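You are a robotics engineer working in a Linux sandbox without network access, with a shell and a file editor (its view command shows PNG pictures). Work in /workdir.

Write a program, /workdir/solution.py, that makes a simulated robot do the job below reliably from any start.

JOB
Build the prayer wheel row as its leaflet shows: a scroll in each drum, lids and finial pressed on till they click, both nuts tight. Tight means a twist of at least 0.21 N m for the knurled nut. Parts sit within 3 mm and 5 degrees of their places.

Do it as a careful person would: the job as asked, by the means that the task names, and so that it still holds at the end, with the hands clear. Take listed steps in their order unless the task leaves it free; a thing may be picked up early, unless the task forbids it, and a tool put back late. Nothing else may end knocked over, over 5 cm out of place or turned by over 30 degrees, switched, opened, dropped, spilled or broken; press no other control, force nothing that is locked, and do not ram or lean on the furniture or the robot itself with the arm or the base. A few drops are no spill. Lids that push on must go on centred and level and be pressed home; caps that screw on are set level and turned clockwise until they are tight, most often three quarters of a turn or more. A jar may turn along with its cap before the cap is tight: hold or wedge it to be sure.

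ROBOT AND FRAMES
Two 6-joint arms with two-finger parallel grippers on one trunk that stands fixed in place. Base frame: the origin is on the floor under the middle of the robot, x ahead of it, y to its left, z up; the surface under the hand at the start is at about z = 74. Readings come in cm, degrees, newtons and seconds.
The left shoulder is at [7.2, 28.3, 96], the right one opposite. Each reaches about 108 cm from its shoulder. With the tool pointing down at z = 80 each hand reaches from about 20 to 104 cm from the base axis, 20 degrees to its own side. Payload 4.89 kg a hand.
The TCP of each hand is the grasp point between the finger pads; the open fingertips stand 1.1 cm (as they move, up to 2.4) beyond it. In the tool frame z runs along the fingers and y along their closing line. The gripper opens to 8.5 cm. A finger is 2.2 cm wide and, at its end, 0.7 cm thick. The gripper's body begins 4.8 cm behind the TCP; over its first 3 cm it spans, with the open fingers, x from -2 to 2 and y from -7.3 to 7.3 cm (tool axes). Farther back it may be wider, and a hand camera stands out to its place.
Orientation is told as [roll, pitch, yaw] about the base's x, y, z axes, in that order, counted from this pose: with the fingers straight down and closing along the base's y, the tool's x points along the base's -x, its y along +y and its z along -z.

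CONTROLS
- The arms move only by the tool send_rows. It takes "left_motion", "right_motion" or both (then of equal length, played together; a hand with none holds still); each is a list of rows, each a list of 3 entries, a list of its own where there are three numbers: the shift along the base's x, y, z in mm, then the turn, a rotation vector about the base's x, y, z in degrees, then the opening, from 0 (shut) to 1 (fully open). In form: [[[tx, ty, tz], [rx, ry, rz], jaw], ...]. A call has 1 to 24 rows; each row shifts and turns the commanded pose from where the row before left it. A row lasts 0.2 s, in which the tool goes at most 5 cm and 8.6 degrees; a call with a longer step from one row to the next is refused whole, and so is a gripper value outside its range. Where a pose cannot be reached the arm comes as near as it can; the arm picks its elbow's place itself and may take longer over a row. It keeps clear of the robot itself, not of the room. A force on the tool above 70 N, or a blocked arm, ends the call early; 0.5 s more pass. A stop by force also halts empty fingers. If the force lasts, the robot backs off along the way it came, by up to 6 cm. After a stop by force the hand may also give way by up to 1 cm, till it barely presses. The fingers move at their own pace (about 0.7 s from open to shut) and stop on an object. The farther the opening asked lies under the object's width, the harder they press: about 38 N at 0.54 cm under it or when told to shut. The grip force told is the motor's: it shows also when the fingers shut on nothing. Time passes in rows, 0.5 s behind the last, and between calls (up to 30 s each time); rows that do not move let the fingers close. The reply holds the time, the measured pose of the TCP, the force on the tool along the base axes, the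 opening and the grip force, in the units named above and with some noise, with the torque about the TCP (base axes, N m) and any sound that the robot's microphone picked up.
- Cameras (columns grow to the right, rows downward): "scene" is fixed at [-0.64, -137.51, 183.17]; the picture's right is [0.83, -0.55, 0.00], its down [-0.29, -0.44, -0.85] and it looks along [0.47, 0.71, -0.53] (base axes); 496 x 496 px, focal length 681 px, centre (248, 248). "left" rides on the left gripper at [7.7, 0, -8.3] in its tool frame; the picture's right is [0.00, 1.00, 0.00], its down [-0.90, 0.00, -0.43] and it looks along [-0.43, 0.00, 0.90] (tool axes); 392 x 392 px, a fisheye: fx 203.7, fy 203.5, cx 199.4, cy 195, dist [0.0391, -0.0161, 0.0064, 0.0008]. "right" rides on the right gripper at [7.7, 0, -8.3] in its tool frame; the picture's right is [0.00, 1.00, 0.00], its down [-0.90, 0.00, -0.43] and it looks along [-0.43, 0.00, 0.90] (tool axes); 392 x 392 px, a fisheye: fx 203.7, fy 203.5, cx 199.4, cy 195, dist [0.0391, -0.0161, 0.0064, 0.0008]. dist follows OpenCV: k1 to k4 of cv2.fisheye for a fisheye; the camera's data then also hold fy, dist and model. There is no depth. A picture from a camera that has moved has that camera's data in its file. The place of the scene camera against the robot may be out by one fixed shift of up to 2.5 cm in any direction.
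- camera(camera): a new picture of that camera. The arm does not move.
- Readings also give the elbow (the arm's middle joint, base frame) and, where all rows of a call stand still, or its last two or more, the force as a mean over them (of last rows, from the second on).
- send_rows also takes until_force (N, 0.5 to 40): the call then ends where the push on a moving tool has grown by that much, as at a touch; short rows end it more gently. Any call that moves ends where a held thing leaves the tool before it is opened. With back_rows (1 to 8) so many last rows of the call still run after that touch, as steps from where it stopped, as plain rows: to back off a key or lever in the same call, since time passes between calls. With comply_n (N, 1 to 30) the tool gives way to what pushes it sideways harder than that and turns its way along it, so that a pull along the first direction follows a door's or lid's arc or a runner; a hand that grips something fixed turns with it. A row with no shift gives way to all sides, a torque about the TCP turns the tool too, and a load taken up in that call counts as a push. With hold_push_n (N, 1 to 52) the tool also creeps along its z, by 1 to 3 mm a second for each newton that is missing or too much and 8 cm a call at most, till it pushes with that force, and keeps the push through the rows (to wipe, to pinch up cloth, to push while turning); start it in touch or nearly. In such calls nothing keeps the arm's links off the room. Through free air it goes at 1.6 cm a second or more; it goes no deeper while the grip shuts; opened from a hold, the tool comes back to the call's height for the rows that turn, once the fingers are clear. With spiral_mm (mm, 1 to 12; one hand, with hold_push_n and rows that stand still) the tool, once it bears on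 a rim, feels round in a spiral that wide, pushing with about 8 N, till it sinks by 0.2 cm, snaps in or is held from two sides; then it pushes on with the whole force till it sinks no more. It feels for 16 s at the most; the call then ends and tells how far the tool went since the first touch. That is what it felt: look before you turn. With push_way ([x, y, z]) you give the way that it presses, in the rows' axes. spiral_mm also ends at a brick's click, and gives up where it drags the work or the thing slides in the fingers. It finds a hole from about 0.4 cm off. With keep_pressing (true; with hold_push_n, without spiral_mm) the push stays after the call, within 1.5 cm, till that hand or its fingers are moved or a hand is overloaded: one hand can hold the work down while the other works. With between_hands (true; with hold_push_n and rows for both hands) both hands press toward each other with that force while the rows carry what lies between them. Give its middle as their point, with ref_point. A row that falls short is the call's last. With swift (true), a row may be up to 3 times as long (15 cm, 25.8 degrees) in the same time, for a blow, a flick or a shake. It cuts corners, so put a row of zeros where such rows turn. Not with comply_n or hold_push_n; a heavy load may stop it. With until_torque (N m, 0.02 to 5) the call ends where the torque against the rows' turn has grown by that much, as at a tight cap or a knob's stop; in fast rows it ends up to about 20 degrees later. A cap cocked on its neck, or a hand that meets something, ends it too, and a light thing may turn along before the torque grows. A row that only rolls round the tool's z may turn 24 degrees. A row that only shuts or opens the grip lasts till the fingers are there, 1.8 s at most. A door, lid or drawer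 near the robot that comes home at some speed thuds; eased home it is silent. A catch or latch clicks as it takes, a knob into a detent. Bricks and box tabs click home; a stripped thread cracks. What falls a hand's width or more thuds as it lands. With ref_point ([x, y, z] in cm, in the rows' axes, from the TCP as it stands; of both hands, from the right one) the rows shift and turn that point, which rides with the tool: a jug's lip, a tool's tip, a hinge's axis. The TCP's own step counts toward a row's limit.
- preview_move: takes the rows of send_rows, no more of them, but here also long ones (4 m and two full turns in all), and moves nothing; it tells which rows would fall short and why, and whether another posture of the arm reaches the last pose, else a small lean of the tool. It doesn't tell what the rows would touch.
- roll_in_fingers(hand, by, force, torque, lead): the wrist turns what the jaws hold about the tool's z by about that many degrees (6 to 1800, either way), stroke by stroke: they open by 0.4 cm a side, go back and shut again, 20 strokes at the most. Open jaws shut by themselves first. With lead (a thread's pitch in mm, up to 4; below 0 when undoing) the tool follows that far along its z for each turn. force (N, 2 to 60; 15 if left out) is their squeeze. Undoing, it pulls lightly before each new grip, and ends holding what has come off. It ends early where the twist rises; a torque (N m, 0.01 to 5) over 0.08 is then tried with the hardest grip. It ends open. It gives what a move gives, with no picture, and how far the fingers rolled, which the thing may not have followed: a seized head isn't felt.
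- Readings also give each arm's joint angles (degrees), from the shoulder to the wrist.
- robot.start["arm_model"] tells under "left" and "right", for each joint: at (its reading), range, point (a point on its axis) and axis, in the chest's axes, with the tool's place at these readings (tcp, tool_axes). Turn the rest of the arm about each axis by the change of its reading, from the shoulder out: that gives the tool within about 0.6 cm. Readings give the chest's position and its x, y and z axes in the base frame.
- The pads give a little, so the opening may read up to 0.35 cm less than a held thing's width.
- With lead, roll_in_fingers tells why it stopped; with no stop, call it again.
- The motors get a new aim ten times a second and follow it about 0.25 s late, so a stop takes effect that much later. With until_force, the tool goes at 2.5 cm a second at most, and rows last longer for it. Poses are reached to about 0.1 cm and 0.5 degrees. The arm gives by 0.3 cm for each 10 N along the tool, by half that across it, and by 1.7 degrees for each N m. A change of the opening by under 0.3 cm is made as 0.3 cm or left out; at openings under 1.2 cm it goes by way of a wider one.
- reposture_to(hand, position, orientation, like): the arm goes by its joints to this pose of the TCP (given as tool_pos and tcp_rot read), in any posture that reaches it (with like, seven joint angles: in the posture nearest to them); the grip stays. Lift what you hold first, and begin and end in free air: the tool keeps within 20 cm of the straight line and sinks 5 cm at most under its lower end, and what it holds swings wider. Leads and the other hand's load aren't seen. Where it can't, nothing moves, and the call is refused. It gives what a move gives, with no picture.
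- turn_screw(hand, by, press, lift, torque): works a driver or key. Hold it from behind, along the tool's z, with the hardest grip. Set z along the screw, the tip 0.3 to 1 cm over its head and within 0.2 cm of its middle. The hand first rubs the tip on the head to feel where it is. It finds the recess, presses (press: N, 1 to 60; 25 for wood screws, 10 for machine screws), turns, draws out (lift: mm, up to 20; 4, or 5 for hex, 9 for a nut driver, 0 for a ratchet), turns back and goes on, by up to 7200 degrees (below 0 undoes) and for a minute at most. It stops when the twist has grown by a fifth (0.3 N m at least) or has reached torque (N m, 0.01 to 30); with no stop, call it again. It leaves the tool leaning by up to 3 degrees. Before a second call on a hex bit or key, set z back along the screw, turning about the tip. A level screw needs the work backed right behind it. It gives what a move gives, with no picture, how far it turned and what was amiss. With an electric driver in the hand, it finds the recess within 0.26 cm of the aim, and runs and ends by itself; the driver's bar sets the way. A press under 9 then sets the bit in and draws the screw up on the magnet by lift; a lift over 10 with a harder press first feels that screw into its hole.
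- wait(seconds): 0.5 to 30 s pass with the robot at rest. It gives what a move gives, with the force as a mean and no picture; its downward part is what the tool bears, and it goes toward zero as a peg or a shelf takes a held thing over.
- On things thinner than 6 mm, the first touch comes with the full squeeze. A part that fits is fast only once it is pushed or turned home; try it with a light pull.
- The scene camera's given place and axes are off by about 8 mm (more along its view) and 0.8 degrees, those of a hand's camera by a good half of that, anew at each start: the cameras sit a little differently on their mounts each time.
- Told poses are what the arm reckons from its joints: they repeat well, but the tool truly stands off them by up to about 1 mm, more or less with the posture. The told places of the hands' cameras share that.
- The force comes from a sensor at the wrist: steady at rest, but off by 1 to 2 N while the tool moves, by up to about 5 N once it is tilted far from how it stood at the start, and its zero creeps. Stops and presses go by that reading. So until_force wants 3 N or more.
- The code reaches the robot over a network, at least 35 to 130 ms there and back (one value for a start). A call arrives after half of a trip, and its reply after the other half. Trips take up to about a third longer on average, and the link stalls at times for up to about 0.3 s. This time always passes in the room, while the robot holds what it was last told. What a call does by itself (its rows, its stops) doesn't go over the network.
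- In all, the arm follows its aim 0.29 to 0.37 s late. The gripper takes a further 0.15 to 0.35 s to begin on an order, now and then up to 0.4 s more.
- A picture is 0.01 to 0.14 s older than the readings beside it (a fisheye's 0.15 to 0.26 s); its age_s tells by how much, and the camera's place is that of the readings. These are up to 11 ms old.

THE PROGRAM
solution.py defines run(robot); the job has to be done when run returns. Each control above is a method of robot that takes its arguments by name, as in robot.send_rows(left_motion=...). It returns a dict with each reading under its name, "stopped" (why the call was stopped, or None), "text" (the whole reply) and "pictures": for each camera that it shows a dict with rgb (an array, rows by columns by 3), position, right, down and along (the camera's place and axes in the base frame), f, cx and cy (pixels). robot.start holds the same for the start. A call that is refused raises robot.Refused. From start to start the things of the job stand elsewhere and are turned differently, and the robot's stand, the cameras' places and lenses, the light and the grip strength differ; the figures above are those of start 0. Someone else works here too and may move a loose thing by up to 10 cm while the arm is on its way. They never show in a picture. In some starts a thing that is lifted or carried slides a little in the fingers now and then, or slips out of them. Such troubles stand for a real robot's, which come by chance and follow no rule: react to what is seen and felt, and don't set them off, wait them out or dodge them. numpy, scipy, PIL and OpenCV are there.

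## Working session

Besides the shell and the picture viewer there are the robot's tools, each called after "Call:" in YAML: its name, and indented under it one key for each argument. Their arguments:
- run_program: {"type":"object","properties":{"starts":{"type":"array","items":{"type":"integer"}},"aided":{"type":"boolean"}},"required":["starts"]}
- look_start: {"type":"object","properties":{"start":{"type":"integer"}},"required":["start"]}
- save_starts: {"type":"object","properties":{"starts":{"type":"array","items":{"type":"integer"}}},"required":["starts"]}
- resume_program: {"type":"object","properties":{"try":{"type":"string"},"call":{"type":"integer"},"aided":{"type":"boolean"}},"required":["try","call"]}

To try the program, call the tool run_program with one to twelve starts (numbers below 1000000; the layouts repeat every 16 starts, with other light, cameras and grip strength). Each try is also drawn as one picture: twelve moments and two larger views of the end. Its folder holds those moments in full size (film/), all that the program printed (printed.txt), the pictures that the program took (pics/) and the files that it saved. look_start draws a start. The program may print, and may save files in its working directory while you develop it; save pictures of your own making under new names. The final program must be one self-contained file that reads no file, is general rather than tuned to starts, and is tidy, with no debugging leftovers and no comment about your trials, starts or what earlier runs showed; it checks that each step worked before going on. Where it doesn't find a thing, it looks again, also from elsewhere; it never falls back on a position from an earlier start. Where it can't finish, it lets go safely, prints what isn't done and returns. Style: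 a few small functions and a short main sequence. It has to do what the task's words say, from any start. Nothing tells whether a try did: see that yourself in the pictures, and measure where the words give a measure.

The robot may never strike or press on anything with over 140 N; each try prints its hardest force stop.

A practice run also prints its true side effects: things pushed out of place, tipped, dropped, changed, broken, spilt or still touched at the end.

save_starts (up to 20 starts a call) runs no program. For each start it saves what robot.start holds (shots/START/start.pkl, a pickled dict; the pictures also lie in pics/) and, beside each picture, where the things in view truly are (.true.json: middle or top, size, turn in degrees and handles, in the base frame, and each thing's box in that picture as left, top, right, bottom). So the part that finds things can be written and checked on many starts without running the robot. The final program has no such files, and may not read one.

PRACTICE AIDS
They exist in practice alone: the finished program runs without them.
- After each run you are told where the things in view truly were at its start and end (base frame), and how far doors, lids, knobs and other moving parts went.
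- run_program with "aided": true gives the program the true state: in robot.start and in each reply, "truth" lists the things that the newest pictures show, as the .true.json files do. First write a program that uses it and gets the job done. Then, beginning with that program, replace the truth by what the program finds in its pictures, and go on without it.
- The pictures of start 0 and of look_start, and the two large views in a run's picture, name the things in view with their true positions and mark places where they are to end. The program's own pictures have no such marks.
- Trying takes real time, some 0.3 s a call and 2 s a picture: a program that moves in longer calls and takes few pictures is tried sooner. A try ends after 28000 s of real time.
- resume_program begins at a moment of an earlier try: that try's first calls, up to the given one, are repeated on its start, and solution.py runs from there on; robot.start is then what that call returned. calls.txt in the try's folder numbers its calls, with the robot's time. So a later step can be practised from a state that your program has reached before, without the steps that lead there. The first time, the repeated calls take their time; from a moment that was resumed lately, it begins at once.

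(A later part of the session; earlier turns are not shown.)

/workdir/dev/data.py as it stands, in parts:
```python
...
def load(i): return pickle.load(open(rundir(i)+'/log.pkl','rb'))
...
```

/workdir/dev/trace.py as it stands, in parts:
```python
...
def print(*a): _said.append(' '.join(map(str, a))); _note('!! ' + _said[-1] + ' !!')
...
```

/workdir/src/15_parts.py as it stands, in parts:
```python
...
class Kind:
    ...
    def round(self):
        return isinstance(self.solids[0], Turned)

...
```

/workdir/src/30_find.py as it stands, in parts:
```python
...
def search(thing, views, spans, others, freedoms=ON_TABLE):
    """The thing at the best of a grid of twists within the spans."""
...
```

Call:
run_program:
  starts: [130,131,132,133,134,135,136,137,140,142,143,144]

```text
start 130: the program ran to its end; ended at 1391 s after 480 calls; force stops 0; side effects: none; picture: runs/031_start130/film.png
truly, at the start (base frame, cm): bearing collar middle [66.7, 14.5, 74.6], turned 179.0 degrees; copper drum middle [90.0, 57.7, 76.6], turned -87.0 degrees; prayer scroll middle [94.0, 30.7, 75.9], turned -84.0 degrees; bearing collar middle [74.8, 21.9, 74.6], turned 42.0 degrees; copper drum middle [63.5, 27.2, 76.6], turned 102.0 degrees; prayer scroll middle [71.2, 37.2, 75.9], turned -79.0 degrees; bearing collar middle [63.4, 5.1, 74.6], turned 156.0 degrees; copper drum middle [61.4, 58.1, 76.6], turned 133.0 degrees; prayer scroll middle [90.1, 48.2, 75.9], turned 159.0 degrees; turned post middle [96.6, 8.0, 78.5], turned 168.0 degrees; turned post middle [94.2, -24.6, 78.5], turned 43.0 degrees; top beam middle [69.0, -23.1, 75.1], turned -93.0 degrees; ridged roof middle [82.4, -22.0, 76.2], turned -75.0 degrees; drum lid middle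 [83.2, 34.3, 75.4], turned -60.0 degrees; drum lid middle [79.9, 60.2, 75.4], turned -68.0 degrees; drum lid middle [67.3, 49.0, 75.4], turned 54.0 degrees
truly, at the end (base frame, cm): copper drum middle [83.0, 1.0, 80.2], turned -148.0 degrees; copper drum middle [83.0, 15.0, 80.2], turned 63.0 degrees; copper drum middle [83.0, 7.9, 80.2], turned 73.0 degrees; turned post middle [83.0, 20.6, 80.9], turned -123.0 degrees; turned post middle [82.9, -4.9, 80.9], turned 103.0 degrees; top beam middle [82.9, 8.0, 86.5], turned -90.0 degrees; ridged roof middle [82.9, 8.0, 89.0], turned -90.0 degrees; drum lid middle [83.0, 1.0, 83.6], turned -88.0 degrees; drum lid middle [83.0, 7.9, 83.6], turned -109.0 degrees; drum lid middle [83.0, 15.0, 83.6], turned 21.0 degrees; knurled nut middle [82.9, -4.9, 88.0], turned -87.0 degrees; knurled nut middle [83.0, 20.7, 88.0], turned -107.0 degrees; roof finial middle [82.9, 8.0, 92.1], turned -92.0 degrees
Mishap: the drum is not where it was.
Mishap: the roof has slipped out of the fingers.
The prayer wheel row is built.

start 131: the program ran to its end; ended at 1424 s after 487 calls; force stops 0; side effects: none; picture: runs/031_start131/film.png
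truly, at the start (base frame, cm): bearing collar middle [67.2, -7.8, 74.6], turned 152.0 degrees; copper drum middle [63.1, 21.0, 76.6], turned -73.0 degrees; prayer scroll middle [93.5, 7.1, 75.9], turned -44.0 degrees; bearing collar middle [66.9, -17.0, 74.6], turned 152.0 degrees; copper drum middle [92.2, 17.0, 76.6], turned -155.0 degrees; prayer scroll middle [93.3, 27.5, 75.9], turned 14.0 degrees; bearing collar middle [65.6, -25.4, 74.6], turned 13.0 degrees; copper drum middle [91.9, 44.2, 76.6], turned 95.0 degrees; prayer scroll middle [65.1, 34.5, 75.9], turned 147.0 degrees; turned post middle [59.6, -30.5, 78.5], turned -151.0 degrees; turned post middle [65.4, -30.3, 78.5], turned -175.0 degrees; top beam middle [100.3, -30.7, 75.1], turned -87.0 degrees; ridged roof middle [87.6, -30.0, 76.2], turned -86.0 degrees; drum lid middle [80.9, 37.4, 75.4], turned -176.0 degrees; drum lid middle [68.9, 1.0, 75.4], turned -135.0 degrees; drum lid middle [78.1, 22.3, 75.4], turned 72.0 degrees
truly, at the end (base frame, cm): copper drum middle [82.9, 5.0, 80.2], turned -105.0 degrees; copper drum middle [82.9, -9.0, 80.2], turned 176.0 degrees; copper drum middle [82.9, -2.0, 80.2], turned 44.0 degrees; turned post middle [82.9, -14.7, 80.9], turned -98.0 degrees; turned post middle [82.9, 10.8, 80.9], turned 179.0 degrees; top beam middle [82.8, -1.8, 86.5], turned -90.0 degrees; ridged roof middle [82.8, -1.9, 89.0], turned 91.0 degrees; drum lid middle [82.9, 5.0, 83.6], turned 150.0 degrees; drum lid middle [82.9, -9.0, 83.6], turned -138.0 degrees; drum lid middle [82.9, -2.0, 83.6], turned 48.0 degrees; knurled nut middle [82.9, -14.7, 88.0], turned -96.0 degrees; knurled nut middle [82.9, 10.9, 88.0], turned 144.0 degrees; roof finial middle [82.8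, -1.9, 92.1], turned 130.0 degrees
The prayer wheel row is built.

start 132: the program ran to its end; ended at 1445 s after 479 calls; force stops 0; side effects: none; picture: runs/031_start132/film.png
truly, at the start (base frame, cm): bearing collar middle [58.7, 11.0, 74.6], turned -63.0 degrees; copper drum middle [72.2, 12.8, 76.6], turned -154.0 degrees; prayer scroll middle [93.3, 0.3, 75.9], turned 56.0 degrees; bearing collar middle [97.9, -17.4, 74.6], turned 171.0 degrees; copper drum middle [65.9, -8.5, 76.6], turned -154.0 degrees; prayer scroll middle [88.7, 24.7, 75.9], turned 16.0 degrees; bearing collar middle [89.3, -35.7, 74.6], turned 144.0 degrees; copper drum middle [55.8, 23.7, 76.6], turned 104.0 degrees; prayer scroll middle [75.1, 21.1, 75.9], turned -42.0 degrees; turned post middle [60.4, -33.0, 78.5], turned 174.0 degrees; turned post middle [73.8, -15.6, 78.5], turned 114.0 degrees; top beam middle [70.5, -34.8, 75.1], turned -91.0 degrees; ridged roof middle [80.1, -34.6, 76.2], turned -90.0 degrees; drum lid middle [93.7, 35.7, 75.4], turned -69.0 degrees; drum lid middle [95.3, 15.0, 75.4], turned 138.0 degrees; drum lid middle [75.5, 28.2, 75.4], turned 180.0 degrees
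truly, at the end (base frame, cm): copper drum middle [83.0, 0.0, 80.2], turned 175.0 degrees; copper drum middle [83.0, -7.0, 80.2], turned -144.0 degrees; copper drum middle [83.0, -14.0, 80.2], turned 105.0 degrees; turned post middle [83.0, -19.8, 80.9], turned -128.0 degrees; turned post middle [83.0, 5.9, 80.9], turned 84.0 degrees; top beam middle [82.9, -6.9, 86.5], turned 90.0 degrees; ridged roof middle [82.9, -7.0, 89.0], turned -90.0 degrees; drum lid middle [83.0, -7.0, 83.6], turned -102.0 degrees; drum lid middle [83.0, -14.0, 83.6], turned 132.0 degrees; drum lid middle [83.0, 0.0, 83.6], turned 163.0 degrees; knurled nut middle [83.0, 5.8, 88.0], turned 15.0 degrees; knurled nut middle [83.0, -19.8, 88.0], turned -84.0 degrees; roof finial middle [82.9, -7.0, 92.1], turned -132.0 degrees
Mishap: the drum was not gripped.
The prayer wheel row is built.

start 133: the program ran to its end; ended at 1479 s after 507 calls; force stops 0; side effects: none; picture: runs/031_start133/film.png
truly, at the start (base frame, cm): bearing collar middle [72.4, 30.0, 74.6], turned 60.0 degrees; copper drum middle [68.7, 43.0, 76.6], turned -9.0 degrees; prayer scroll middle [93.9, 24.4, 75.9], turned -118.0 degrees; bearing collar middle [74.4, -5.9, 74.6], turned -2.0 degrees; copper drum middle [53.9, 29.0, 76.6], turned -21.0 degrees; prayer scroll middle [71.4, 7.7, 75.9], turned 78.0 degrees; bearing collar middle [66.1, 22.3, 74.6], turned 152.0 degrees; copper drum middle [58.4, 20.1, 76.6], turned -19.0 degrees; prayer scroll middle [89.7, 50.1, 75.9], turned -77.0 degrees; turned post middle [69.4, 1.8, 78.5], turned -176.0 degrees; turned post middle [94.9, 9.3, 78.5], turned -110.0 degrees; top beam middle [62.9, -16.3, 75.1], turned -88.0 degrees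; ridged roof middle [82.3, -26.5, 76.2], turned 124.0 degrees; drum lid middle [84.7, 27.3, 75.4], turned 91.0 degrees; drum lid middle [72.2, 59.8, 75.4], turned -41.0 degrees; drum lid middle [98.2, 43.5, 75.4], turned 89.0 degrees
truly, at the end (base frame, cm): copper drum middle [83.0, 0.9, 80.2], turned -58.0 degrees; copper drum middle [83.0, 7.9, 80.2], turned -44.0 degrees; copper drum middle [83.0, 15.0, 80.2], turned -48.0 degrees; turned post middle [83.0, 20.8, 80.9], turned 144.0 degrees; turned post middle [82.9, -4.8, 80.9], turned -119.0 degrees; top beam middle [83.0, 7.9, 86.5], turned -90.0 degrees; ridged roof middle [83.0, 8.0, 89.0], turned -90.0 degrees; drum lid middle [83.0, 7.9, 83.6], turned 124.0 degrees; drum lid middle [83.0, 15.0, 83.6], turned -87.0 degrees; drum lid middle [83.0, 0.9, 83.6], turned 59.0 degrees; knurled nut middle [83.0, -4.8, 88.0], turned 80.0 degrees; knurled nut middle [83.0, 20.8, 88.0], turned -122.0 degrees; roof finial middle [83.0, 8.0, 92.1], turned -94.0 degrees
Mishap: the collar has slipped out of the fingers.
Mishap: the nut has slipped out of the fingers.
The prayer wheel row is built.

start 134: the program ran to its end; ended at 1583 s after 650 calls; force stops 0; side effects: none; picture: runs/031_start134/film.png
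truly, at the start (base frame, cm): bearing collar middle [61.6, 6.2, 74.6], turned 76.0 degrees; copper drum middle [72.7, 5.3, 76.6], turned -64.0 degrees; prayer scroll middle [104.9, 34.0, 75.9], turned -22.0 degrees; bearing collar middle [71.8, -13.2, 74.6], turned 14.0 degrees; copper drum middle [57.0, 25.4, 76.6], turned -173.0 degrees; prayer scroll middle [67.9, 15.7, 75.9], turned 31.0 degrees; bearing collar middle [59.9, -23.8, 74.6], turned -64.0 degrees; copper drum middle [84.0, 11.1, 76.6], turned 165.0 degrees; prayer scroll middle [97.7, -9.7, 75.9], turned -135.0 degrees; turned post middle [64.1, -17.5, 78.5], turned -126.0 degrees; turned post middle [94.1, -47.1, 78.5], turned 126.0 degrees; top beam middle [71.3, -46.5, 75.1], turned -91.0 degrees; ridged roof middle [82.6, -47.2, 76.2], turned -106.0 degrees; drum lid middle [81.3, 22.8, 75.4], turned 122.0 degrees; drum lid middle [100.8, 22.1, 75.4], turned 169.0 degrees; drum lid middle [78.2, 38.8, 75.4], turned 149.0 degrees
truly, at the end (base frame, cm): bearing collar middle [80.5, -14.2, 78.0], turned 62.0 degrees; copper drum middle [81.4, -14.1, 81.1], turned -60.0 degrees; bearing collar middle [81.0, -21.1, 78.1], turned 67.0 degrees; copper drum middle [81.9, -21.1, 81.1], turned -168.0 degrees; bearing collar middle [80.0, -7.2, 78.0], turned 33.0 degrees; copper drum middle [80.9, -7.1, 81.1], turned 118.0 degrees; turned post middle [82.5, -26.8, 81.8], turned -77.0 degrees; turned post middle [80.7, -1.3, 81.7], turned -155.0 degrees; top beam middle [91.5, -17.5, 75.4], turned 95.0 degrees; ridged roof middle [82.6, -47.2, 76.2], turned -106.0 degrees; drum lid middle [82.3, -14.0, 84.4], turned 83.0 degrees; drum lid middle [82.8, -21.0, 84.4], turned 161.0 degrees; drum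 lid middle [81.8, -7.0, 84.4], turned 110.0 degrees; knurled nut middle [95.2, -29.2, 75.2], turned -166.0 degrees; knurled nut middle [97.7, -53.5, 75.2], turned 89.0 degrees; roof finial middle [66.0, -35.6, 74.7], turned -114.0 degrees
Mishap: the collar has slipped out of the fingers.
Mishap: the beam does not go on.
Mishap: the beam has slipped out of the fingers.
Mishap: the beam was not gripped.
Mishap: no beam can be found.
Mishap: no beam can be found.
Mishap: the beam was not gripped.
Mishap: no beam can be found.
Mishap: no beam can be found.
Mishap: no beam can be found.
Giving up: there is no way on with the beam.
Not done: 1 x beam not put on; 2 x nut not put on; 1 x roof not put on; 1 x finial not put on.

start 135: the program ran to its end; ended at 935 s after 397 calls; force stops 0; side effects: none; picture: runs/031_start135/film.png
truly, at the start (base frame, cm): bearing collar middle [59.6, 20.3, 74.6], turned -139.0 degrees; copper drum middle [76.8, 56.4, 76.6], turned 41.0 degrees; prayer scroll middle [68.7, 11.5, 75.9], turned -78.0 degrees; bearing collar middle [66.3, -2.6, 74.6], turned -131.0 degrees; copper drum middle [94.4, 49.1, 76.6], turned 170.0 degrees; prayer scroll middle [68.1, 31.6, 75.9], turned -173.0 degrees; bearing collar middle [64.3, -10.6, 74.6], turned -119.0 degrees; copper drum middle [57.3, 41.6, 76.6], turned -101.0 degrees; prayer scroll middle [93.5, 34.6, 75.9], turned -17.0 degrees; turned post middle [91.0, 5.8, 78.5], turned -37.0 degrees; turned post middle [75.4, 2.2, 78.5], turned 73.0 degrees; top beam middle [73.0, -29.0, 75.1], turned -90.0 degrees; ridged roof middle [89.7, -27.2, 76.2], turned 157.0 degrees; drum lid middle [76.1, 36.9, 75.4], turned -76.0 degrees; drum lid middle [80.4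, 24.5, 75.4], turned 42.0 degrees; drum lid middle [108.7, 30.3, 75.4], turned -175.0 degrees
truly, at the end (base frame, cm): copper drum middle [83.0, 3.1, 80.2], turned -21.0 degrees; copper drum middle [83.0, -4.0, 80.2], turned 124.0 degrees; copper drum middle [83.0, 10.1, 80.2], turned -159.0 degrees; prayer scroll middle [83.0, -4.0, 80.1], turned -37.0 degrees; turned post middle [91.0, 5.8, 78.5], turned -37.0 degrees; turned post middle [75.4, 2.2, 78.5], turned 73.0 degrees; top beam middle [73.0, -29.0, 75.1], turned -90.0 degrees; ridged roof middle [89.7, -27.2, 76.2], turned 157.0 degrees; drum lid middle [83.0, 10.1, 83.6], turned -102.0 degrees; drum lid middle [83.0, 3.1, 83.6], turned 19.0 degrees; drum lid middle [116.4, 28.9, 75.4], turned -175.0 degrees; knurled nut middle [83.9, -16.2, 75.2], turned 130.0 degrees; knurled nut middle [78.1, -37.8, 75.2], turned -13.0 degrees; roof finial middle [55.1, 1.3, 74.7], turned 68.0 degrees
Mishap: the scroll has slipped out of the fingers.
Mishap: the lid was not gripped.
Mishap: no lid can be reached.
Mishap: no lid can be found.
Mishap: no lid can be found.
Giving up: there is no way on with the lid.
Not done: 1 x lid not put on; 2 x post not put on; 1 x beam not put on; 2 x nut not put on; 1 x roof not put on; 1 x finial not put on.

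start 136: the program ran to its end; ended at 1348 s after 456 calls; force stops 0; side effects: none; picture: runs/031_start136/film.png
truly, at the start (base frame, cm): bearing collar middle [73.8, 9.6, 74.6], turned 21.0 degrees; copper drum middle [84.5, 32.1, 76.6], turned -129.0 degrees; prayer scroll middle [92.2, 12.1, 75.9], turned -141.0 degrees; bearing collar middle [86.9, -27.7, 74.6], turned 90.0 degrees; copper drum middle [71.5, 20.5, 76.6], turned -109.0 degrees; prayer scroll middle [57.5, 37.5, 75.9], turned 50.0 degrees; bearing collar middle [74.1, 0.1, 74.6], turned 62.0 degrees; copper drum middle [53.2, 9.8, 76.6], turned 110.0 degrees; prayer scroll middle [99.9, 32.6, 75.9], turned -112.0 degrees; turned post middle [86.6, -41.4, 78.5], turned 161.0 degrees; turned post middle [75.1, -8.4, 78.5], turned -69.0 degrees; top beam middle [74.1, -33.2, 75.1], turned -93.0 degrees; ridged roof middle [60.9, -38.0, 76.2], turned -128.0 degrees; drum lid middle [91.2, 21.7, 75.4], turned -173.0 degrees; drum lid middle [53.6, 21.6, 75.4], turned -123.0 degrees; drum lid middle [76.5, 42.3, 75.4], turned -152.0 degrees
truly, at the end (base frame, cm): copper drum middle [83.0, -2.0, 80.2], turned -169.0 degrees; copper drum middle [82.9, 5.0, 80.2], turned -139.0 degrees; copper drum middle [82.9, -9.0, 80.2], turned 112.0 degrees; turned post middle [82.9, 10.7, 80.9], turned -141.0 degrees; turned post middle [82.9, -14.9, 80.9], turned -29.0 degrees; top beam middle [83.0, -1.9, 86.5], turned 90.0 degrees; ridged roof middle [83.1, -2.0, 89.0], turned -90.0 degrees; drum lid middle [82.9, -9.0, 83.6], turned 177.0 degrees; drum lid middle [82.9, 5.0, 83.6], turned -133.0 degrees; drum lid middle [83.0, -2.0, 83.6], turned -178.0 degrees;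 knurled nut middle [82.9, 10.8, 88.0], turned 33.0 degrees; knurled nut middle [82.9, -14.8, 88.0], turned 68.0 degrees; roof finial middle [83.1, -2.0, 92.1], turned 86.0 degrees
The prayer wheel row is built.

start 137: the program ran to its end; ended at 1209 s after 487 calls; force stops 0; side effects: none; picture: runs/031_start137/film.png
truly, at the start (base frame, cm): bearing collar middle [76.4, -31.0, 74.6], turned 60.0 degrees; copper drum middle [78.8, 17.3, 76.6], turned -7.0 degrees; prayer scroll middle [78.6, 28.3, 75.9], turned -161.0 degrees; bearing collar middle [86.0, 10.6, 74.6], turned 134.0 degrees; copper drum middle [54.1, 7.7, 76.6], turned -137.0 degrees; prayer scroll middle [94.3, 0.4, 75.9], turned 9.0 degrees; bearing collar middle [57.9, -26.1, 74.6], turned 12.0 degrees; copper drum middle [65.3, 20.0, 76.6], turned -46.0 degrees; prayer scroll middle [74.5, 37.6, 75.9], turned 41.0 degrees; turned post middle [103.7, -48.6, 78.5], turned 56.0 degrees; turned post middle [85.4, -43.9, 78.5], turned -90.0 degrees; top beam middle [67.6, -31.6, 75.1], turned -91.0 degrees; ridged roof middle [76.9, -47.9, 76.2], turned -78.0 degrees; drum lid middle [72.0, 4.0, 75.4], turned -42.0 degrees; drum lid middle [94.6, 22.3, 75.4], turned -101.0 degrees; drum lid middle [100.7, 33.6, 75.4], turned 29.0 degrees
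truly, at the end (base frame, cm): copper drum middle [83.0, -5.0, 80.2], turned -57.0 degrees; prayer scroll middle [82.9, -12.0, 80.1], turned 175.0 degrees; copper drum middle [83.0, -12.0, 80.2], turned -146.0 degrees; copper drum middle [83.1, -19.0, 80.2], turned -46.0 degrees; turned post middle [103.7, -48.6, 78.5], turned 56.0 degrees; turned post middle [85.4, -43.9, 78.5], turned -90.0 degrees; top beam middle [67.6, -31.6, 75.1], turned -91.0 degrees; ridged roof middle [76.9, -47.9, 76.2], turned -78.0 degrees; drum lid middle [83.1, -19.0, 83.6], turned -67.0 degrees; drum lid middle [83.0, -5.0, 83.6], turned -133.0 degrees; drum lid middle [113.5, 41.4, 75.6], turned 75.0 degrees; knurled nut middle [92.5, -33.9, 75.2], turned -98.0 degrees; knurled nut middle [100.6, -42.7, 75.2], turned -102.0 degrees; roof finial middle [60.7, -5.2, 74.7], turned -113.0 degrees
Mishap: the collar has slipped out of the fingers.
Mishap: the scroll has slid in the fingers.
Mishap: the lid has slipped out of the fingers.
Mishap: no lid can be found.
Mishap: no lid can be found.
Mishap: no lid can be found.
Giving up: there is no way on with the lid.
Not done: 1 x lid not put on; 2 x post not put on; 1 x beam not put on; 2 x nut not put on; 1 x roof not put on; 1 x finial not put on.

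start 140: the program ran to its end; ended at 1566 s after 521 calls; force stops 0; side effects: none; picture: runs/031_start140/film.png
truly, at the start (base frame, cm): bearing collar middle [54.1, -20.0, 74.6], turned -35.0 degrees; copper drum middle [62.8, 7.3, 76.6], turned 10.0 degrees; prayer scroll middle [96.3, 2.3, 75.9], turned 4.0 degrees; bearing collar middle [74.5, 4.3, 74.6], turned 169.0 degrees; copper drum middle [54.0, 11.0, 76.6], turned -153.0 degrees; prayer scroll middle [52.7, 26.5, 75.9], turned -8.0 degrees; bearing collar middle [91.8, -17.6, 74.6], turned 97.0 degrees; copper drum middle [71.1, 12.6, 76.6], turned 58.0 degrees; prayer scroll middle [84.8, 26.1, 75.9], turned 87.0 degrees; turned post middle [86.5, -48.4, 78.5], turned 146.0 degrees; turned post middle [93.2, -41.4, 78.5], turned -127.0 degrees; top beam middle [72.2, -29.8, 75.1], turned -88.0 degrees; ridged roof middle [82.4, -30.3, 76.2], turned -94.0 degrees; drum lid middle [62.3, 19.5, 75.4], turned 169.0 degrees; drum lid middle [91.3, 50.6, 75.4], turned 123.0 degrees; drum lid middle [93.8, 29.8, 75.4], turned 160.0 degrees
truly, at the end (base frame, cm): copper drum middle [83.0, 5.1, 80.2], turned -10.0 degrees; copper drum middle [83.0, -8.9, 80.2], turned -152.0 degrees; copper drum middle [82.9, -1.9, 80.2], turned 63.0 degrees; turned post middle [82.9, -14.7, 80.9], turned -142.0 degrees; turned post middle [82.9, 10.9, 80.9], turned -61.0 degrees; top beam middle [82.9, -2.0, 86.5], turned 90.0 degrees; ridged roof middle [82.9, -1.9, 89.0], turned -90.0 degrees; drum lid middle [83.0, 5.1, 83.6], turned 144.0 degrees; drum lid middle [82.9, -1.9, 83.6], turned 93.0 degrees; drum lid middle [83.0, -8.9, 83.6], turned 133.0 degrees; knurled nut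 middle [83.0, -14.7, 88.0], turned -137.0 degrees; knurled nut middle [82.9, 10.9, 88.0], turned 23.0 degrees; roof finial middle [82.9, -1.9, 92.1], turned -21.0 degrees
Mishap: the beam has slipped out of the fingers.
Mishap: the finial has slipped out of the fingers.
The prayer wheel row is built.

start 142: the program ran to its end; ended at 1423 s after 490 calls; force stops 0; side effects: none; picture: runs/031_start142/film.png
truly, at the start (base frame, cm): bearing collar middle [70.5, 24.3, 74.6], turned -75.0 degrees; copper drum middle [73.3, 15.3, 76.6], turned -111.0 degrees; prayer scroll middle [104.9, 36.1, 75.9], turned -92.0 degrees; bearing collar middle [60.7, 8.3, 74.6], turned -85.0 degrees; copper drum middle [78.8, 37.7, 76.6], turned 149.0 degrees; prayer scroll middle [90.7, 46.4, 75.9], turned 132.0 degrees; bearing collar middle [91.9, 16.6, 74.6], turned -139.0 degrees; copper drum middle [57.8, 41.2, 76.6], turned 85.0 degrees; prayer scroll middle [94.7, 37.4, 75.9], turned 30.0 degrees; turned post middle [101.5, -25.3, 78.5], turned -65.0 degrees; turned post middle [92.9, -2.9, 78.5], turned 130.0 degrees; top beam middle [80.7, -28.4, 75.1], turned -65.0 degrees; ridged roof middle [54.5, -11.5, 76.2], turned 77.0 degrees; drum lid middle [93.6, 27.0, 75.4], turned 96.0 degrees; drum lid middle [95.2, 8.9, 75.4], turned -138.0 degrees; drum lid middle [71.3, 53.7, 75.4], turned -160.0 degrees
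truly, at the end (base frame, cm): copper drum middle [83.1, 15.0, 80.2], turned -143.0 degrees; copper drum middle [83.1, 1.0, 80.2], turned 94.0 degrees; copper drum middle [83.0, 8.0, 80.2], turned 43.0 degrees; turned post middle [83.1, 20.8, 80.9], turned 2.0 degrees; turned post middle [83.1, -4.9, 80.9], turned 149.0 degrees; top beam middle [83.0, 8.0, 86.5], turned 90.0 degrees; ridged roof middle [83.0, 8.0, 89.0], turned 90.0 degrees; drum lid middle [83.0, 8.0, 83.6], turned 69.0 degrees; drum lid middle [83.1, 1.0, 83.6], turned -88.0 degrees; drum lid middle [83.1, 15.0, 83.6], turned 175.0 degrees; knurled nut middle [83.0, -4.9, 88.0], turned -178.0 degrees; knurled nut middle [83.1, 20.7, 88.0], turned -39.0 degrees; roof finial middle [83.0, 8.0, 92.1], turned -129.0 degrees
Mishap: the finial is not where it was.
The prayer wheel row is built.

start 143: the program ran to its end; ended at 1354 s after 468 calls; force stops 0; side effects: none; picture: runs/031_start143/film.png
truly, at the start (base frame, cm): bearing collar middle [44.2, -60.7, 74.6], turned -127.0 degrees; copper drum middle [68.5, -25.7, 76.6], turned 170.0 degrees; prayer scroll middle [82.6, -7.6, 75.9], turned -85.0 degrees; bearing collar middle [76.7, -62.9, 74.6], turned 14.0 degrees; copper drum middle [99.0, -9.2, 76.6], turned 123.0 degrees; prayer scroll middle [66.6, 0.3, 75.9], turned -154.0 degrees; bearing collar middle [55.5, -36.3, 74.6], turned 152.0 degrees; copper drum middle [37.9, -40.8, 76.6], turned 156.0 degrees; prayer scroll middle [58.9, -2.5, 75.9], turned -99.0 degrees; turned post middle [77.0, -84.7, 78.5], turned 156.0 degrees; turned post middle [83.0, -91.9, 78.5], turned 19.0 degrees; top beam middle [57.2, -74.8, 75.1], turned -92.0 degrees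; ridged roof middle [64.8, -74.2, 76.2], turned -93.0 degrees; drum lid middle [59.6, -12.9, 75.4], turned -82.0 degrees; drum lid middle [79.8, -37.7, 75.4], turned -15.0 degrees; drum lid middle [53.9, -23.0, 75.4], turned 39.0 degrees
truly, at the end (base frame, cm): copper drum middle [68.0, -47.0, 80.2], turned 111.0 degrees; prayer scroll middle [68.0, -40.0, 80.1], turned -143.0 degrees; copper drum middle [68.0, -54.1, 80.2], turned 45.0 degrees; prayer scroll middle [68.1, -54.0, 80.1], turned 150.0 degrees; bearing collar middle [68.0, -47.0, 77.0], turned 145.0 degrees; copper drum middle [68.0, -40.0, 80.2], turned 116.0 degrees; prayer scroll middle [68.1, -47.0, 80.1], turned -155.0 degrees; turned post middle [68.0, -59.9, 80.9], turned 142.0 degrees; turned post middle [68.0, -34.3, 80.9], turned 128.0 degrees; top beam middle [68.0, -47.1, 86.5], turned -90.0 degrees; ridged roof middle [68.0, -47.1, 89.0], turned 91.0 degrees; drum lid middle [68.0, -47.0, 83.6], turned -132.0 degrees; drum lid middle [68.0, -54.1, 83.6], turned 3.0 degrees; drum lid middle [68.0, -40.0, 83.6], turned 1.0 degrees; knurled nut middle [68.0, -59.9, 88.0], turned -41.0 degrees; knurled nut middle [68.0, -34.3, 88.0], turned -142.0 degrees
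Mishap: the collar was not gripped.
Mishap: the drum has slid in the fingers.
Mishap: the beam has slipped out of the fingers.
The prayer wheel row is built.

start 144: the program ran to its end; ended at 1605 s after 521 calls; force stops 0; side effects: none; picture: runs/031_start144/film.png
truly, at the start (base frame, cm): bearing collar middle [83.1, 22.3, 74.6], turned 90.0 degrees; copper drum middle [67.7, 10.0, 76.6], turned -173.0 degrees; prayer scroll middle [70.1, 0.2, 75.9], turned 171.0 degrees; bearing collar middle [57.3, 16.8, 74.6], turned 70.0 degrees; copper drum middle [56.5, 32.0, 76.6], turned -101.0 degrees; prayer scroll middle [87.9, 32.5, 75.9], turned -80.0 degrees; bearing collar middle [75.1, -15.4, 74.6], turned -49.0 degrees; copper drum middle [80.8, 37.0, 76.6], turned 82.0 degrees; prayer scroll middle [91.0, 41.5, 75.9], turned 57.0 degrees; turned post middle [111.9, -32.3, 78.5], turned 88.0 degrees; turned post middle [92.8, -19.1, 78.5], turned -159.0 degrees; top beam middle [55.1, -8.7, 75.1], turned 125.0 degrees; ridged roof middle [87.8, -37.3, 76.2], turned -76.0 degrees; drum lid middle [93.9, -11.9, 75.4], turned 76.0 degrees; drum lid middle [97.6, 30.1, 75.4], turned -1.0 degrees; drum lid middle [101.9, 21.8, 75.4], turned -168.0 degrees
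truly, at the end (base frame, cm): copper drum middle [83.0, -9.0, 80.2], turned -164.0 degrees; copper drum middle [82.9, 5.0, 80.2], turned -141.0 degrees; copper drum middle [83.0, -2.0, 80.2], turned 33.0 degrees; turned post middle [82.9, 10.8, 80.9], turned 54.0 degrees; turned post middle [83.0, -14.8, 80.9], turned -96.0 degrees; top beam middle [82.9, -2.0, 86.5], turned -90.0 degrees; ridged roof middle [82.9, -1.9, 89.0], turned 90.0 degrees; drum lid middle [83.0, -9.0, 83.6], turned 42.0 degrees; drum lid middle [82.9, 5.0, 83.6], turned -23.0 degrees; drum lid middle [83.0, -2.0, 83.6], turned -178.0 degrees; knurled nut middle [83.1, -14.8, 88.0], turned 114.0 degrees; knurled nut middle [82.9, 10.8, 88.0], turned -88.0 degrees; roof finial middle [82.9, -1.9, 92.1], turned -129.0 degrees
Mishap: the scroll was not gripped.
The prayer wheel row is built.
```

```bash
cd /workdir && cat > dev/tl.py <<'EOF'
import json,glob,re,sys,numpy as np
run=sys.argv[1]; a,b=int(sys.argv[2]),int(sys.argv[3])
calls=[l.split() for l in open(f'/workdir/runs/{run}/calls.txt')]
calls=[c for c in calls if c[0].isdigit()]
pics=iter(sorted((int(re.search(r'(\d+)_',f.split('/')[-1]).group(1)),f) for f in glob.glob(f'/workdir/runs/{run}/pics/*.json') if '/000_' not in f))
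out=[];t=0
for c in calls:
    s=f"{c[0]}:{float(c[1])-t:.1f}"; t=float(c[1])
    if c[3]=='camera':
        n,f=next(pics); j=json.load(open(f))
        s=f"[{c[0]} p{n}{f.split('_')[-1][0]}"+str(np.round(j['position']).astype(int).tolist()).replace(' ','')+']'
    if a<=int(c[0])<=b: out.append(s)
print(' '.join(out))
EOF
python dev/tl.py 031_start134 350 420; ls runs/031_start143/pics | tail -6
```

```text
350:1.4 351:2.1 352:2.4 [353 p399r[78,-7,105]] 354:5.8 355:1.5 [356 p402r[71,-39,92]] 357:1.5 358:5.6 359:1.2 360:1.9 [361 p408r[71,-39,85]] 362:1.8 363:5.6 364:1.8 [365 p412r[83,-20,100]] 366:1.4 367:1.4 368:1.2 369:6.2 370:1.3 371:7.0 372:1.3 373:17.4 374:1.6 375:1.3 376:1.9 377:1.8 378:1.5 379:6.6 380:2.2 [381 p429r[84,-15,99]] 382:5.4 [383 p431r[75,-18,99]] 384:5.5 [385 p433r[84,-22,99]] 386:6.2 387:3.2 [388 p436r[94,-16,95]] 389:1.4 390:5.7 391:1.2 392:2.0 393:1.7 394:1.8 395:3.7 [396 p445r[96,-14,99]] 397:5.5 [398 p447r[78,-17,100]] 399:5.5 [400 p449r[96,-21,99]] 401:6.0 402:2.6 403:6.2 404:1.1 [405 p454l[59,4,110]] 406:3.4 [407 p456l[59,34,110]] 408:5.1 [409 p458l[94,39,110]] 410:3.3 [411 p460l[89,12,110]] 412:5.6 413:2.0 414:5.0 [415 p465r[59,-24,110]] 416:3.3 [417 p467r[59,-54,110]] 418:5.4 [419 p469r[94,-59,110]] 420:3.4
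503_right.json
503_right.png
507_right.json
507_right.png
515_right.json
515_right.png
```

```bash
cd /workdir && python - <<'EOF'
import cv2,numpy as np
ims=[cv2.imread(f) for f in ['runs/031_start134/pics/408_right.png','runs/031_start134/pics/412_right.png','runs/031_start143/pics/515_right.png']]
cv2.imwrite('/tmp/a.png',np.hstack([cv2.resize(i,None,fx=1.3,fy=1.3,interpolation=cv2.INTER_CUBIC) for i in ims]))
EOF
cat > solution.py <<'EOF'
def run(robot):
    def show(r): print(r["right_tool_pos"], r["right_tcp_rot"], r["right_ft_force"], r["right_wrist_torque"], r["right_opening"], r["stopped"], [l for l in r["text"].splitlines() if "went" in l])
    show(robot.start)
    for _ in range(3):
        show(robot.send_rows(right_motion=[[[0,0,-2.5],[0,0,0],0]]*12, until_force=5))
        show(robot.send_rows(right_motion=[[[0,0,0],[0,0,0],0]]*4, hold_push_n=8, spiral_mm=4, push_way=[0,0,-1]))
        robot.camera(camera="right")
EOF
```

```text
(no output)
```

View /tmp/a.png

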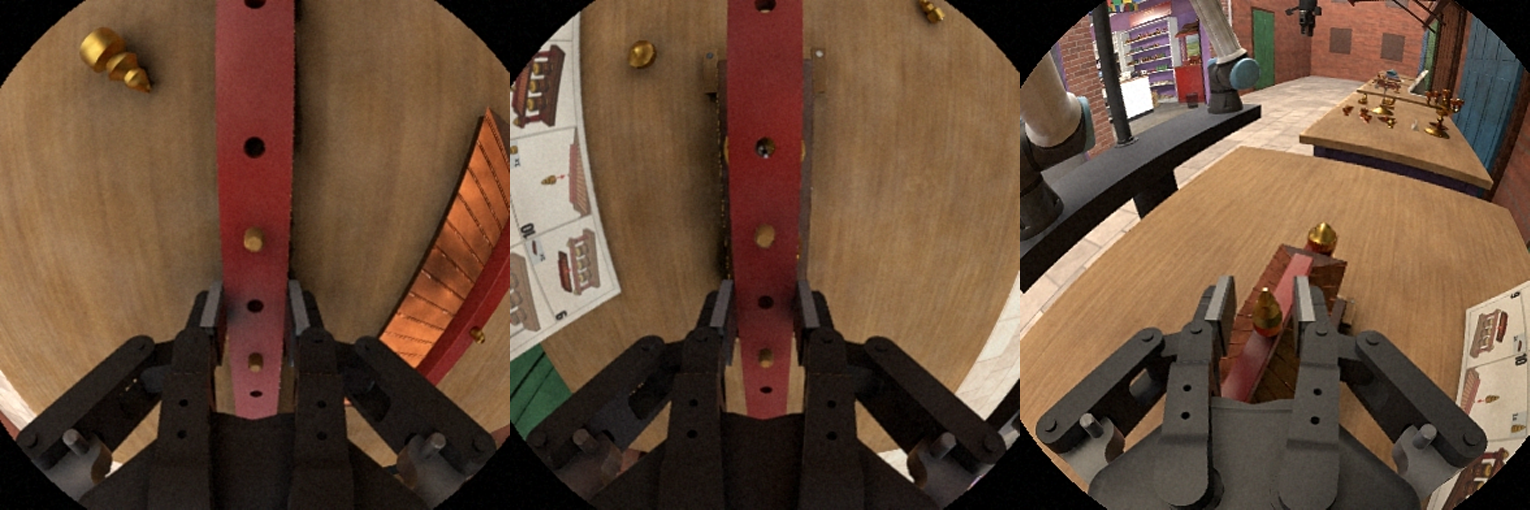

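Call:
resume_program:
  try: "031_start134"
  call: 367

```text
start 134: the program ran to its end; ended at 906 s after 9 calls; force stops 0; side effects: pw beam is still touched; picture: runs/032_start134/film.png
truly, at the start (base frame, cm): bearing collar middle [61.6, 6.2, 74.6], turned 76.0 degrees; copper drum middle [72.7, 5.3, 76.6], turned -64.0 degrees; prayer scroll middle [104.9, 34.0, 75.9], turned -22.0 degrees; bearing collar middle [71.8, -13.2, 74.6], turned 14.0 degrees; copper drum middle [57.0, 25.4, 76.6], turned -173.0 degrees; prayer scroll middle [67.9, 15.7, 75.9], turned 31.0 degrees; bearing collar middle [59.9, -23.8, 74.6], turned -64.0 degrees; copper drum middle [84.0, 11.1, 76.6], turned 165.0 degrees; prayer scroll middle [97.7, -9.7, 75.9], turned -135.0 degrees; turned post middle [64.1, -17.5, 78.5], turned -126.0 degrees; turned post middle [94.1, -47.1, 78.5], turned 126.0 degrees; top beam middle [71.3, -46.5, 75.1], turned -91.0 degrees; ridged roof middle [82.6, -47.2, 76.2], turned -106.0 degrees; drum lid middle [81.3, 22.8, 75.4], turned 122.0 degrees; drum lid middle [100.8, 22.1, 75.4], turned 169.0 degrees; drum lid middle [78.2, 38.8, 75.4], turned 149.0 degrees
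truly, at the end (base frame, cm): bearing collar middle [83.0, -12.1, 77.0], turned 57.0 degrees; copper drum middle [83.0, -12.1, 80.2], turned -64.0 degrees; prayer scroll middle [83.0, -19.2, 80.1], turned -50.0 degrees; bearing collar middle [83.0, -19.1, 77.0], turned 62.0 degrees; copper drum middle [83.0, -19.1, 80.2], turned -173.0 degrees; prayer scroll middle [83.0, -12.1, 80.1], turned 10.0 degrees; bearing collar middle [83.0, -5.1, 77.0], turned 28.0 degrees; copper drum middle [83.0, -5.1, 80.2], turned 115.0 degrees; prayer scroll middle [82.9, -5.2, 80.1], turned -171.0 degrees; turned post middle [82.9, -24.9, 80.9], turned -75.0 degrees; turned post middle [83.0, 0.7, 80.9], turned -162.0 degrees; top beam middle [82.8, -12.2, 86.5], turned 90.0 degrees; ridged roof middle [82.6, -47.2, 76.2], turned -106.0 degrees; drum lid middle [82.9, -12.1, 83.6], turned 78.0 degrees; drum lid middle [83.0, -19.1, 83.6], turned 158.0 degrees; drum lid middle [83.0, -5.1, 83.6], turned 107.0 degrees
[83.02, -12.1, 90.9] [-0.3, 0.1, 89.9] [0.6, 0.5, 0.0] [-0.15, 0.14, -0.03] 2.79 None []
[83.02, -12.1, 90.9] [-0.3, 0.1, 89.9] [1.1, -0.1, 0.5] [0.08, 0.15, 0.0] 2.79 stopped in row 3 (right hand): the force on the tool changed by as much as was asked; the commanded pose now lies on the row's line, as far along as the tool got []
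[82.99, -11.76, 88.36] [0.1, 0.0, 90.1] [1.2, 0.6, 0.1] [-0.07, 0.18, 0.0] 2.79 stopped in row 4 (right hand): it sank and bears again, or is held from two sides; the commanded pose is now the measured one ['the right tool went since the first touch: [-0.04, 0.34, -2.53]']
[82.99, -11.76, 88.36] [0.0, 0.0, 90.1] [1.0, 0.5, 0.3] [-0.02, 0.15, 0.0] 2.79 stopped in row 3 (right hand): the force on the tool changed by as much as was asked; the commanded pose now lies on the row's line, as far along as the tool got []
[82.81, -11.81, 88.09] [-0.2, -0.6, 89.6] [1.9, 0.9, 5.2] [-0.04, 0.18, -0.14] 2.79 None ['the right tool went since the first touch: [-0.17, -0.06, -0.26]']
[82.84, -11.8, 88.09] [-0.1, -0.6, 89.6] [1.0, -0.4, 0.4] [0.05, 0.19, -0.01] 2.79 stopped in row 3 (right hand): the force on the tool changed by as much as was asked; the commanded pose now lies on the row's line, as far along as the tool got []
[82.78, -11.98, 87.87] [-0.9, -0.6, 88.7] [11.8, 3.6, 5.3] [0.11, -0.05, 0.56] 2.83 None ['the right tool went since the first touch: [0.0, -0.17, -0.22]']
```

```bash
cd /workdir && cp /tmp/clean_031.py solution.py && grep -h "beam/0.*->0 " runs/0[23]*/trace.txt | grep -o " T1[0-9].*" | sed 's/SPIRAL([^)]*)/S/g; s/seat.*//' | sort | uniq -c | awk '{$1=$1};1' | tr '\n' ';'; echo; cat dev/q5.py; sed -n 1,200p src/10_head.py | grep -v '^$' | sed -n 18,140p
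```

```text
1 T11.36;2 T11.37;2 T11.38;5 T11.39;3 T11.40;1 T11.41;1 T11.42;1 T11.46;1 T11.48;1 T11.59;1 T11.89 S T11.37;1 T12.50 S T11.37;1 T12.79 S T11.38;1 T12.90 S T11.37;1 T13.05 S T11.40;1 T13.72 S T11.40;2 T13.73 S T11.39;1 T13.73 S T11.41;1 T13.74 S T11.39;1 T13.74 S T11.40;1 T13.74 S T11.41;1 T13.76 S T11.21;1 T13.76 S T11.38;1 T13.77 S T11.43;1 T13.78 S T11.39;1 T13.80 S T11.38;1 T13.82 S T11.42;1 T13.82 S T12.68 S T11.37;1 T13.93 S T11.40;1 T13.99 S T11.71 S T11.47;
from q0 import *
EXT=dict(beam=(-28,-36,17,-7),roof=(-29,-51,7,-20),drum=(-30,-1,31,54),post=(-23,-54,29,3),lid=(-29,-10,26,55),scroll=(-30,0,28,50),collar=(-29,-29,15,24),nut=(-27,-48,24,-5),finial=(-25,-41,14,17))
def shuffled(seed):
    rng=np.random.default_rng(seed); b=bench(int(rng.integers(16))); c=b.base.point; b.loose=[]
    for k in KIT:
        for _ in range(k.count):
            while True:
                e=EXT[k.name]; p=c[:2]+rng.uniform(e[:2],e[2:])
                if p[0]>100 and rng.random()<0.6: continue
                t=k.resting(p,rng.uniform(0,360),k.tilts[0])
                if b.room(b.arms[0]).tree.query(apply(t.pose,k.skin))[0].min()>1.5 and not t.meets(b.things) and (abs(p[1]-b.fixed[0].point[1])>25 or p[0]<b.fixed[0].point[0]-15): break
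            b.loose.append(t)
    return b
if __name__=='__main__':
  for seed in range(int(sys.argv[1]),int(sys.argv[2])):
    b=shuffled(seed); t0=time.time(); out=[]; ok='ok'
    try:
      for st,f in [(STEPS[-1],plan_to_lay_out)]+[(s,plan_to_build) for s in STEPS]:
        for n in range(12):
            p=f(b,st)
            if p is None: break
            do(b,p,out)
        else: raise Trouble('loop')
    except Trouble as e: ok=f'TROUBLE {e} {[t.middle[:2].round().tolist() for t in b.parts(st.kind)]} base {b.base.point[:2].round()} '+' '.join(out[-3:])
    print(seed,round(time.time()-t0),sum('*' in o for o in out),ok,flush=True)
X, Y, Z = np.eye(3)
DOWN = np.diag([-1.0, 1.0, -1.0])
STILL = ((0, 0, 0), (0, 0, 0))
CAMERA = (7.7, 0, -8.3)  # in the tool frame
class Trouble(Exception):
    """A step did not work."""
# ---------------------------------------------------------------- geometry
def norm(v):
    return np.linalg.norm(v, axis=-1)
def unit(v):
    return v / (norm(v)[..., None] + 1e-12)
def spin(axis, degrees):
    return Rotation.from_rotvec(axis * degrees, degrees=True).as_matrix()
def pose_at(point, turn=np.eye(3)):
    pose = np.eye(4)
    pose[:3, :3], pose[:3, 3] = turn, point
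    return pose
def shifted(pose, shift):
    return pose_at(pose[:3, 3] + shift, pose[:3, :3])
def apply(pose, points):
    return np.asarray(points) @ pose[:3, :3].T + pose[:3, 3]
def difference(start, end):
    """The shift and the rotation vector from one pose to another."""
    turn = Rotation.from_matrix(end[:3, :3] @ start[:3, :3].T)
    return end[:3, 3] - start[:3, 3], turn.as_rotvec(degrees=True)
def heading(v):
    return np.degrees(np.arctan2(v[1], v[0]))
def tool_turn(yaw, pitch=0, roll=0):
    """The fingers straight down, pitched about their closing line, rolled across it, and yawed."""
    return spin(Z, yaw) @ spin(X, roll) @ spin(Y, pitch) @ DOWN
def fingertips(opening):
    """How far the fingertips stand beyond the TCP."""
    return 2.35 - 1.25 * (max(opening - 2, 0) / 6.5) ** 2
def hand_balls(opening):
    """Balls (x, y, z, radius) in the tool frame that stand for the gripper and its camera."""
    y, z = opening / 2, fingertips(opening)
    finger = [(x, y + 0.35, z - back, 0.45) for x in (-0.7, 0, 0.7) for back in (0.45, 1.1, 1.8, 2.5)]
    for side in (-1, 1):
        finger += [(0.5 * side, y + 0.9, z - 3.7, 0.9), (0.5 * side, y + 2.3, z - 5.1, 1.0),
                   (side, y + 0.9, z - 5.2, 1.0), (0.5 * side, y / 2 + 4, -5.5, 1.2),
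                   (0.5 * side, 5.8, -7.0, 1.2), (0, 2.4 + side, -7.0, 2.1)]
    body = [(0, 0, -7, 2.1), (0, 0, -11.5, 4.2), (0, 0, -15, 4.2), (0, 0, -19, 4.2),
            (-5, 0, -12.5, 2.8), (8.4, 0, -9.7, 2.8)]
    return np.vstack([finger, np.multiply(finger, (1, -1, 1, 1)), body])
```

```bash
cd /workdir && python dev/tl.py 031_start135 270 335; echo; python dev/tl.py 031_start137 275 400 | grep -o '\[[0-9]* p[^]]*]]' | tr '\n' ' '
```

```text
270:1.7 [271 p311l[76,13,101]] 272:2.1 273:2.8 274:1.9 275:2.2 276:2.3 277:2.5 278:1.7 279:1.2 280:3.3 [281 p322l[73,24,93]] 282:1.3 283:5.4 284:1.1 285:1.9 [286 p327l[73,24,86]] 287:1.7 288:3.3 [289 p330l[76,6,100]] 290:1.3 291:1.3 292:4.7 293:1.7 294:1.6 [295 p336l[76,6,101]] 296:2.0 297:2.9 298:1.9 299:2.2 300:2.3 301:2.4 302:1.7 303:1.2 304:4.4 [305 p347l[97,32,88]] 306:1.3 307:5.6 308:0.8 309:1.9 310:1.8 311:1.7 312:2.8 [313 p356l[93,34,91]] 314:2.9 [315 p358l[93,30,91]] 316:10.8 [317 p360l[66,21,110]] 318:3.3 [319 p362l[66,51,110]] 320:5.3 [321 p364l[98,56,110]] 322:3.3 [323 p366l[95,29,110]] 324:5.5 325:1.9 326:6.2 327:1.1 [328 p372r[66,-6,110]] 329:3.2 [330 p374r[66,-36,110]] 331:5.2 [332 p376r[98,-42,110]] 333:3.0 [334 p378r[91,-16,110]] 335:17.0

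[276 p317l[74,-14,97]] [283 p325l[73,-14,98]] [288 p330r[65,0,93]] [293 p335r[65,0,86]] [296 p339r[75,-21,100]] [302 p345r[76,-20,100]] [315 p359l[86,22,92]] [320 p364l[86,22,85]] [323 p367l[75,-1,99]] [329 p373l[75,-1,100]] [338 p383l[91,34,91]] [343 p388l[91,33,84]] [349 p394l[93,40,91]] [351 p396l[81,25,91]] [353 p398l[100,20,99]] [355 p401l[61,1,110]] [357 p403l[61,31,110]] [359 p405l[96,36,110]] [361 p407l[88,10,110]] [365 p411r[61,-27,110]] [367 p413r[61,-57,110]] [369 p415r[97,-62,110]] [371 p417r[96,-33,110]] [375 p422l[53,26,110]] [377 p424l[80,51,110]] [379 p426l[80,22,110]] [381 p428l[75,-2,110]] [385 p432r[53,-52,110]] [387 p434r[80,-76,110]] [389 p436r[81,-48,110]] [391 p438r[79,-21,110]] [396 p444l[93,40,91]] [398 p446l[81,24,91]] [400 p448l[100,20,99]] 
```

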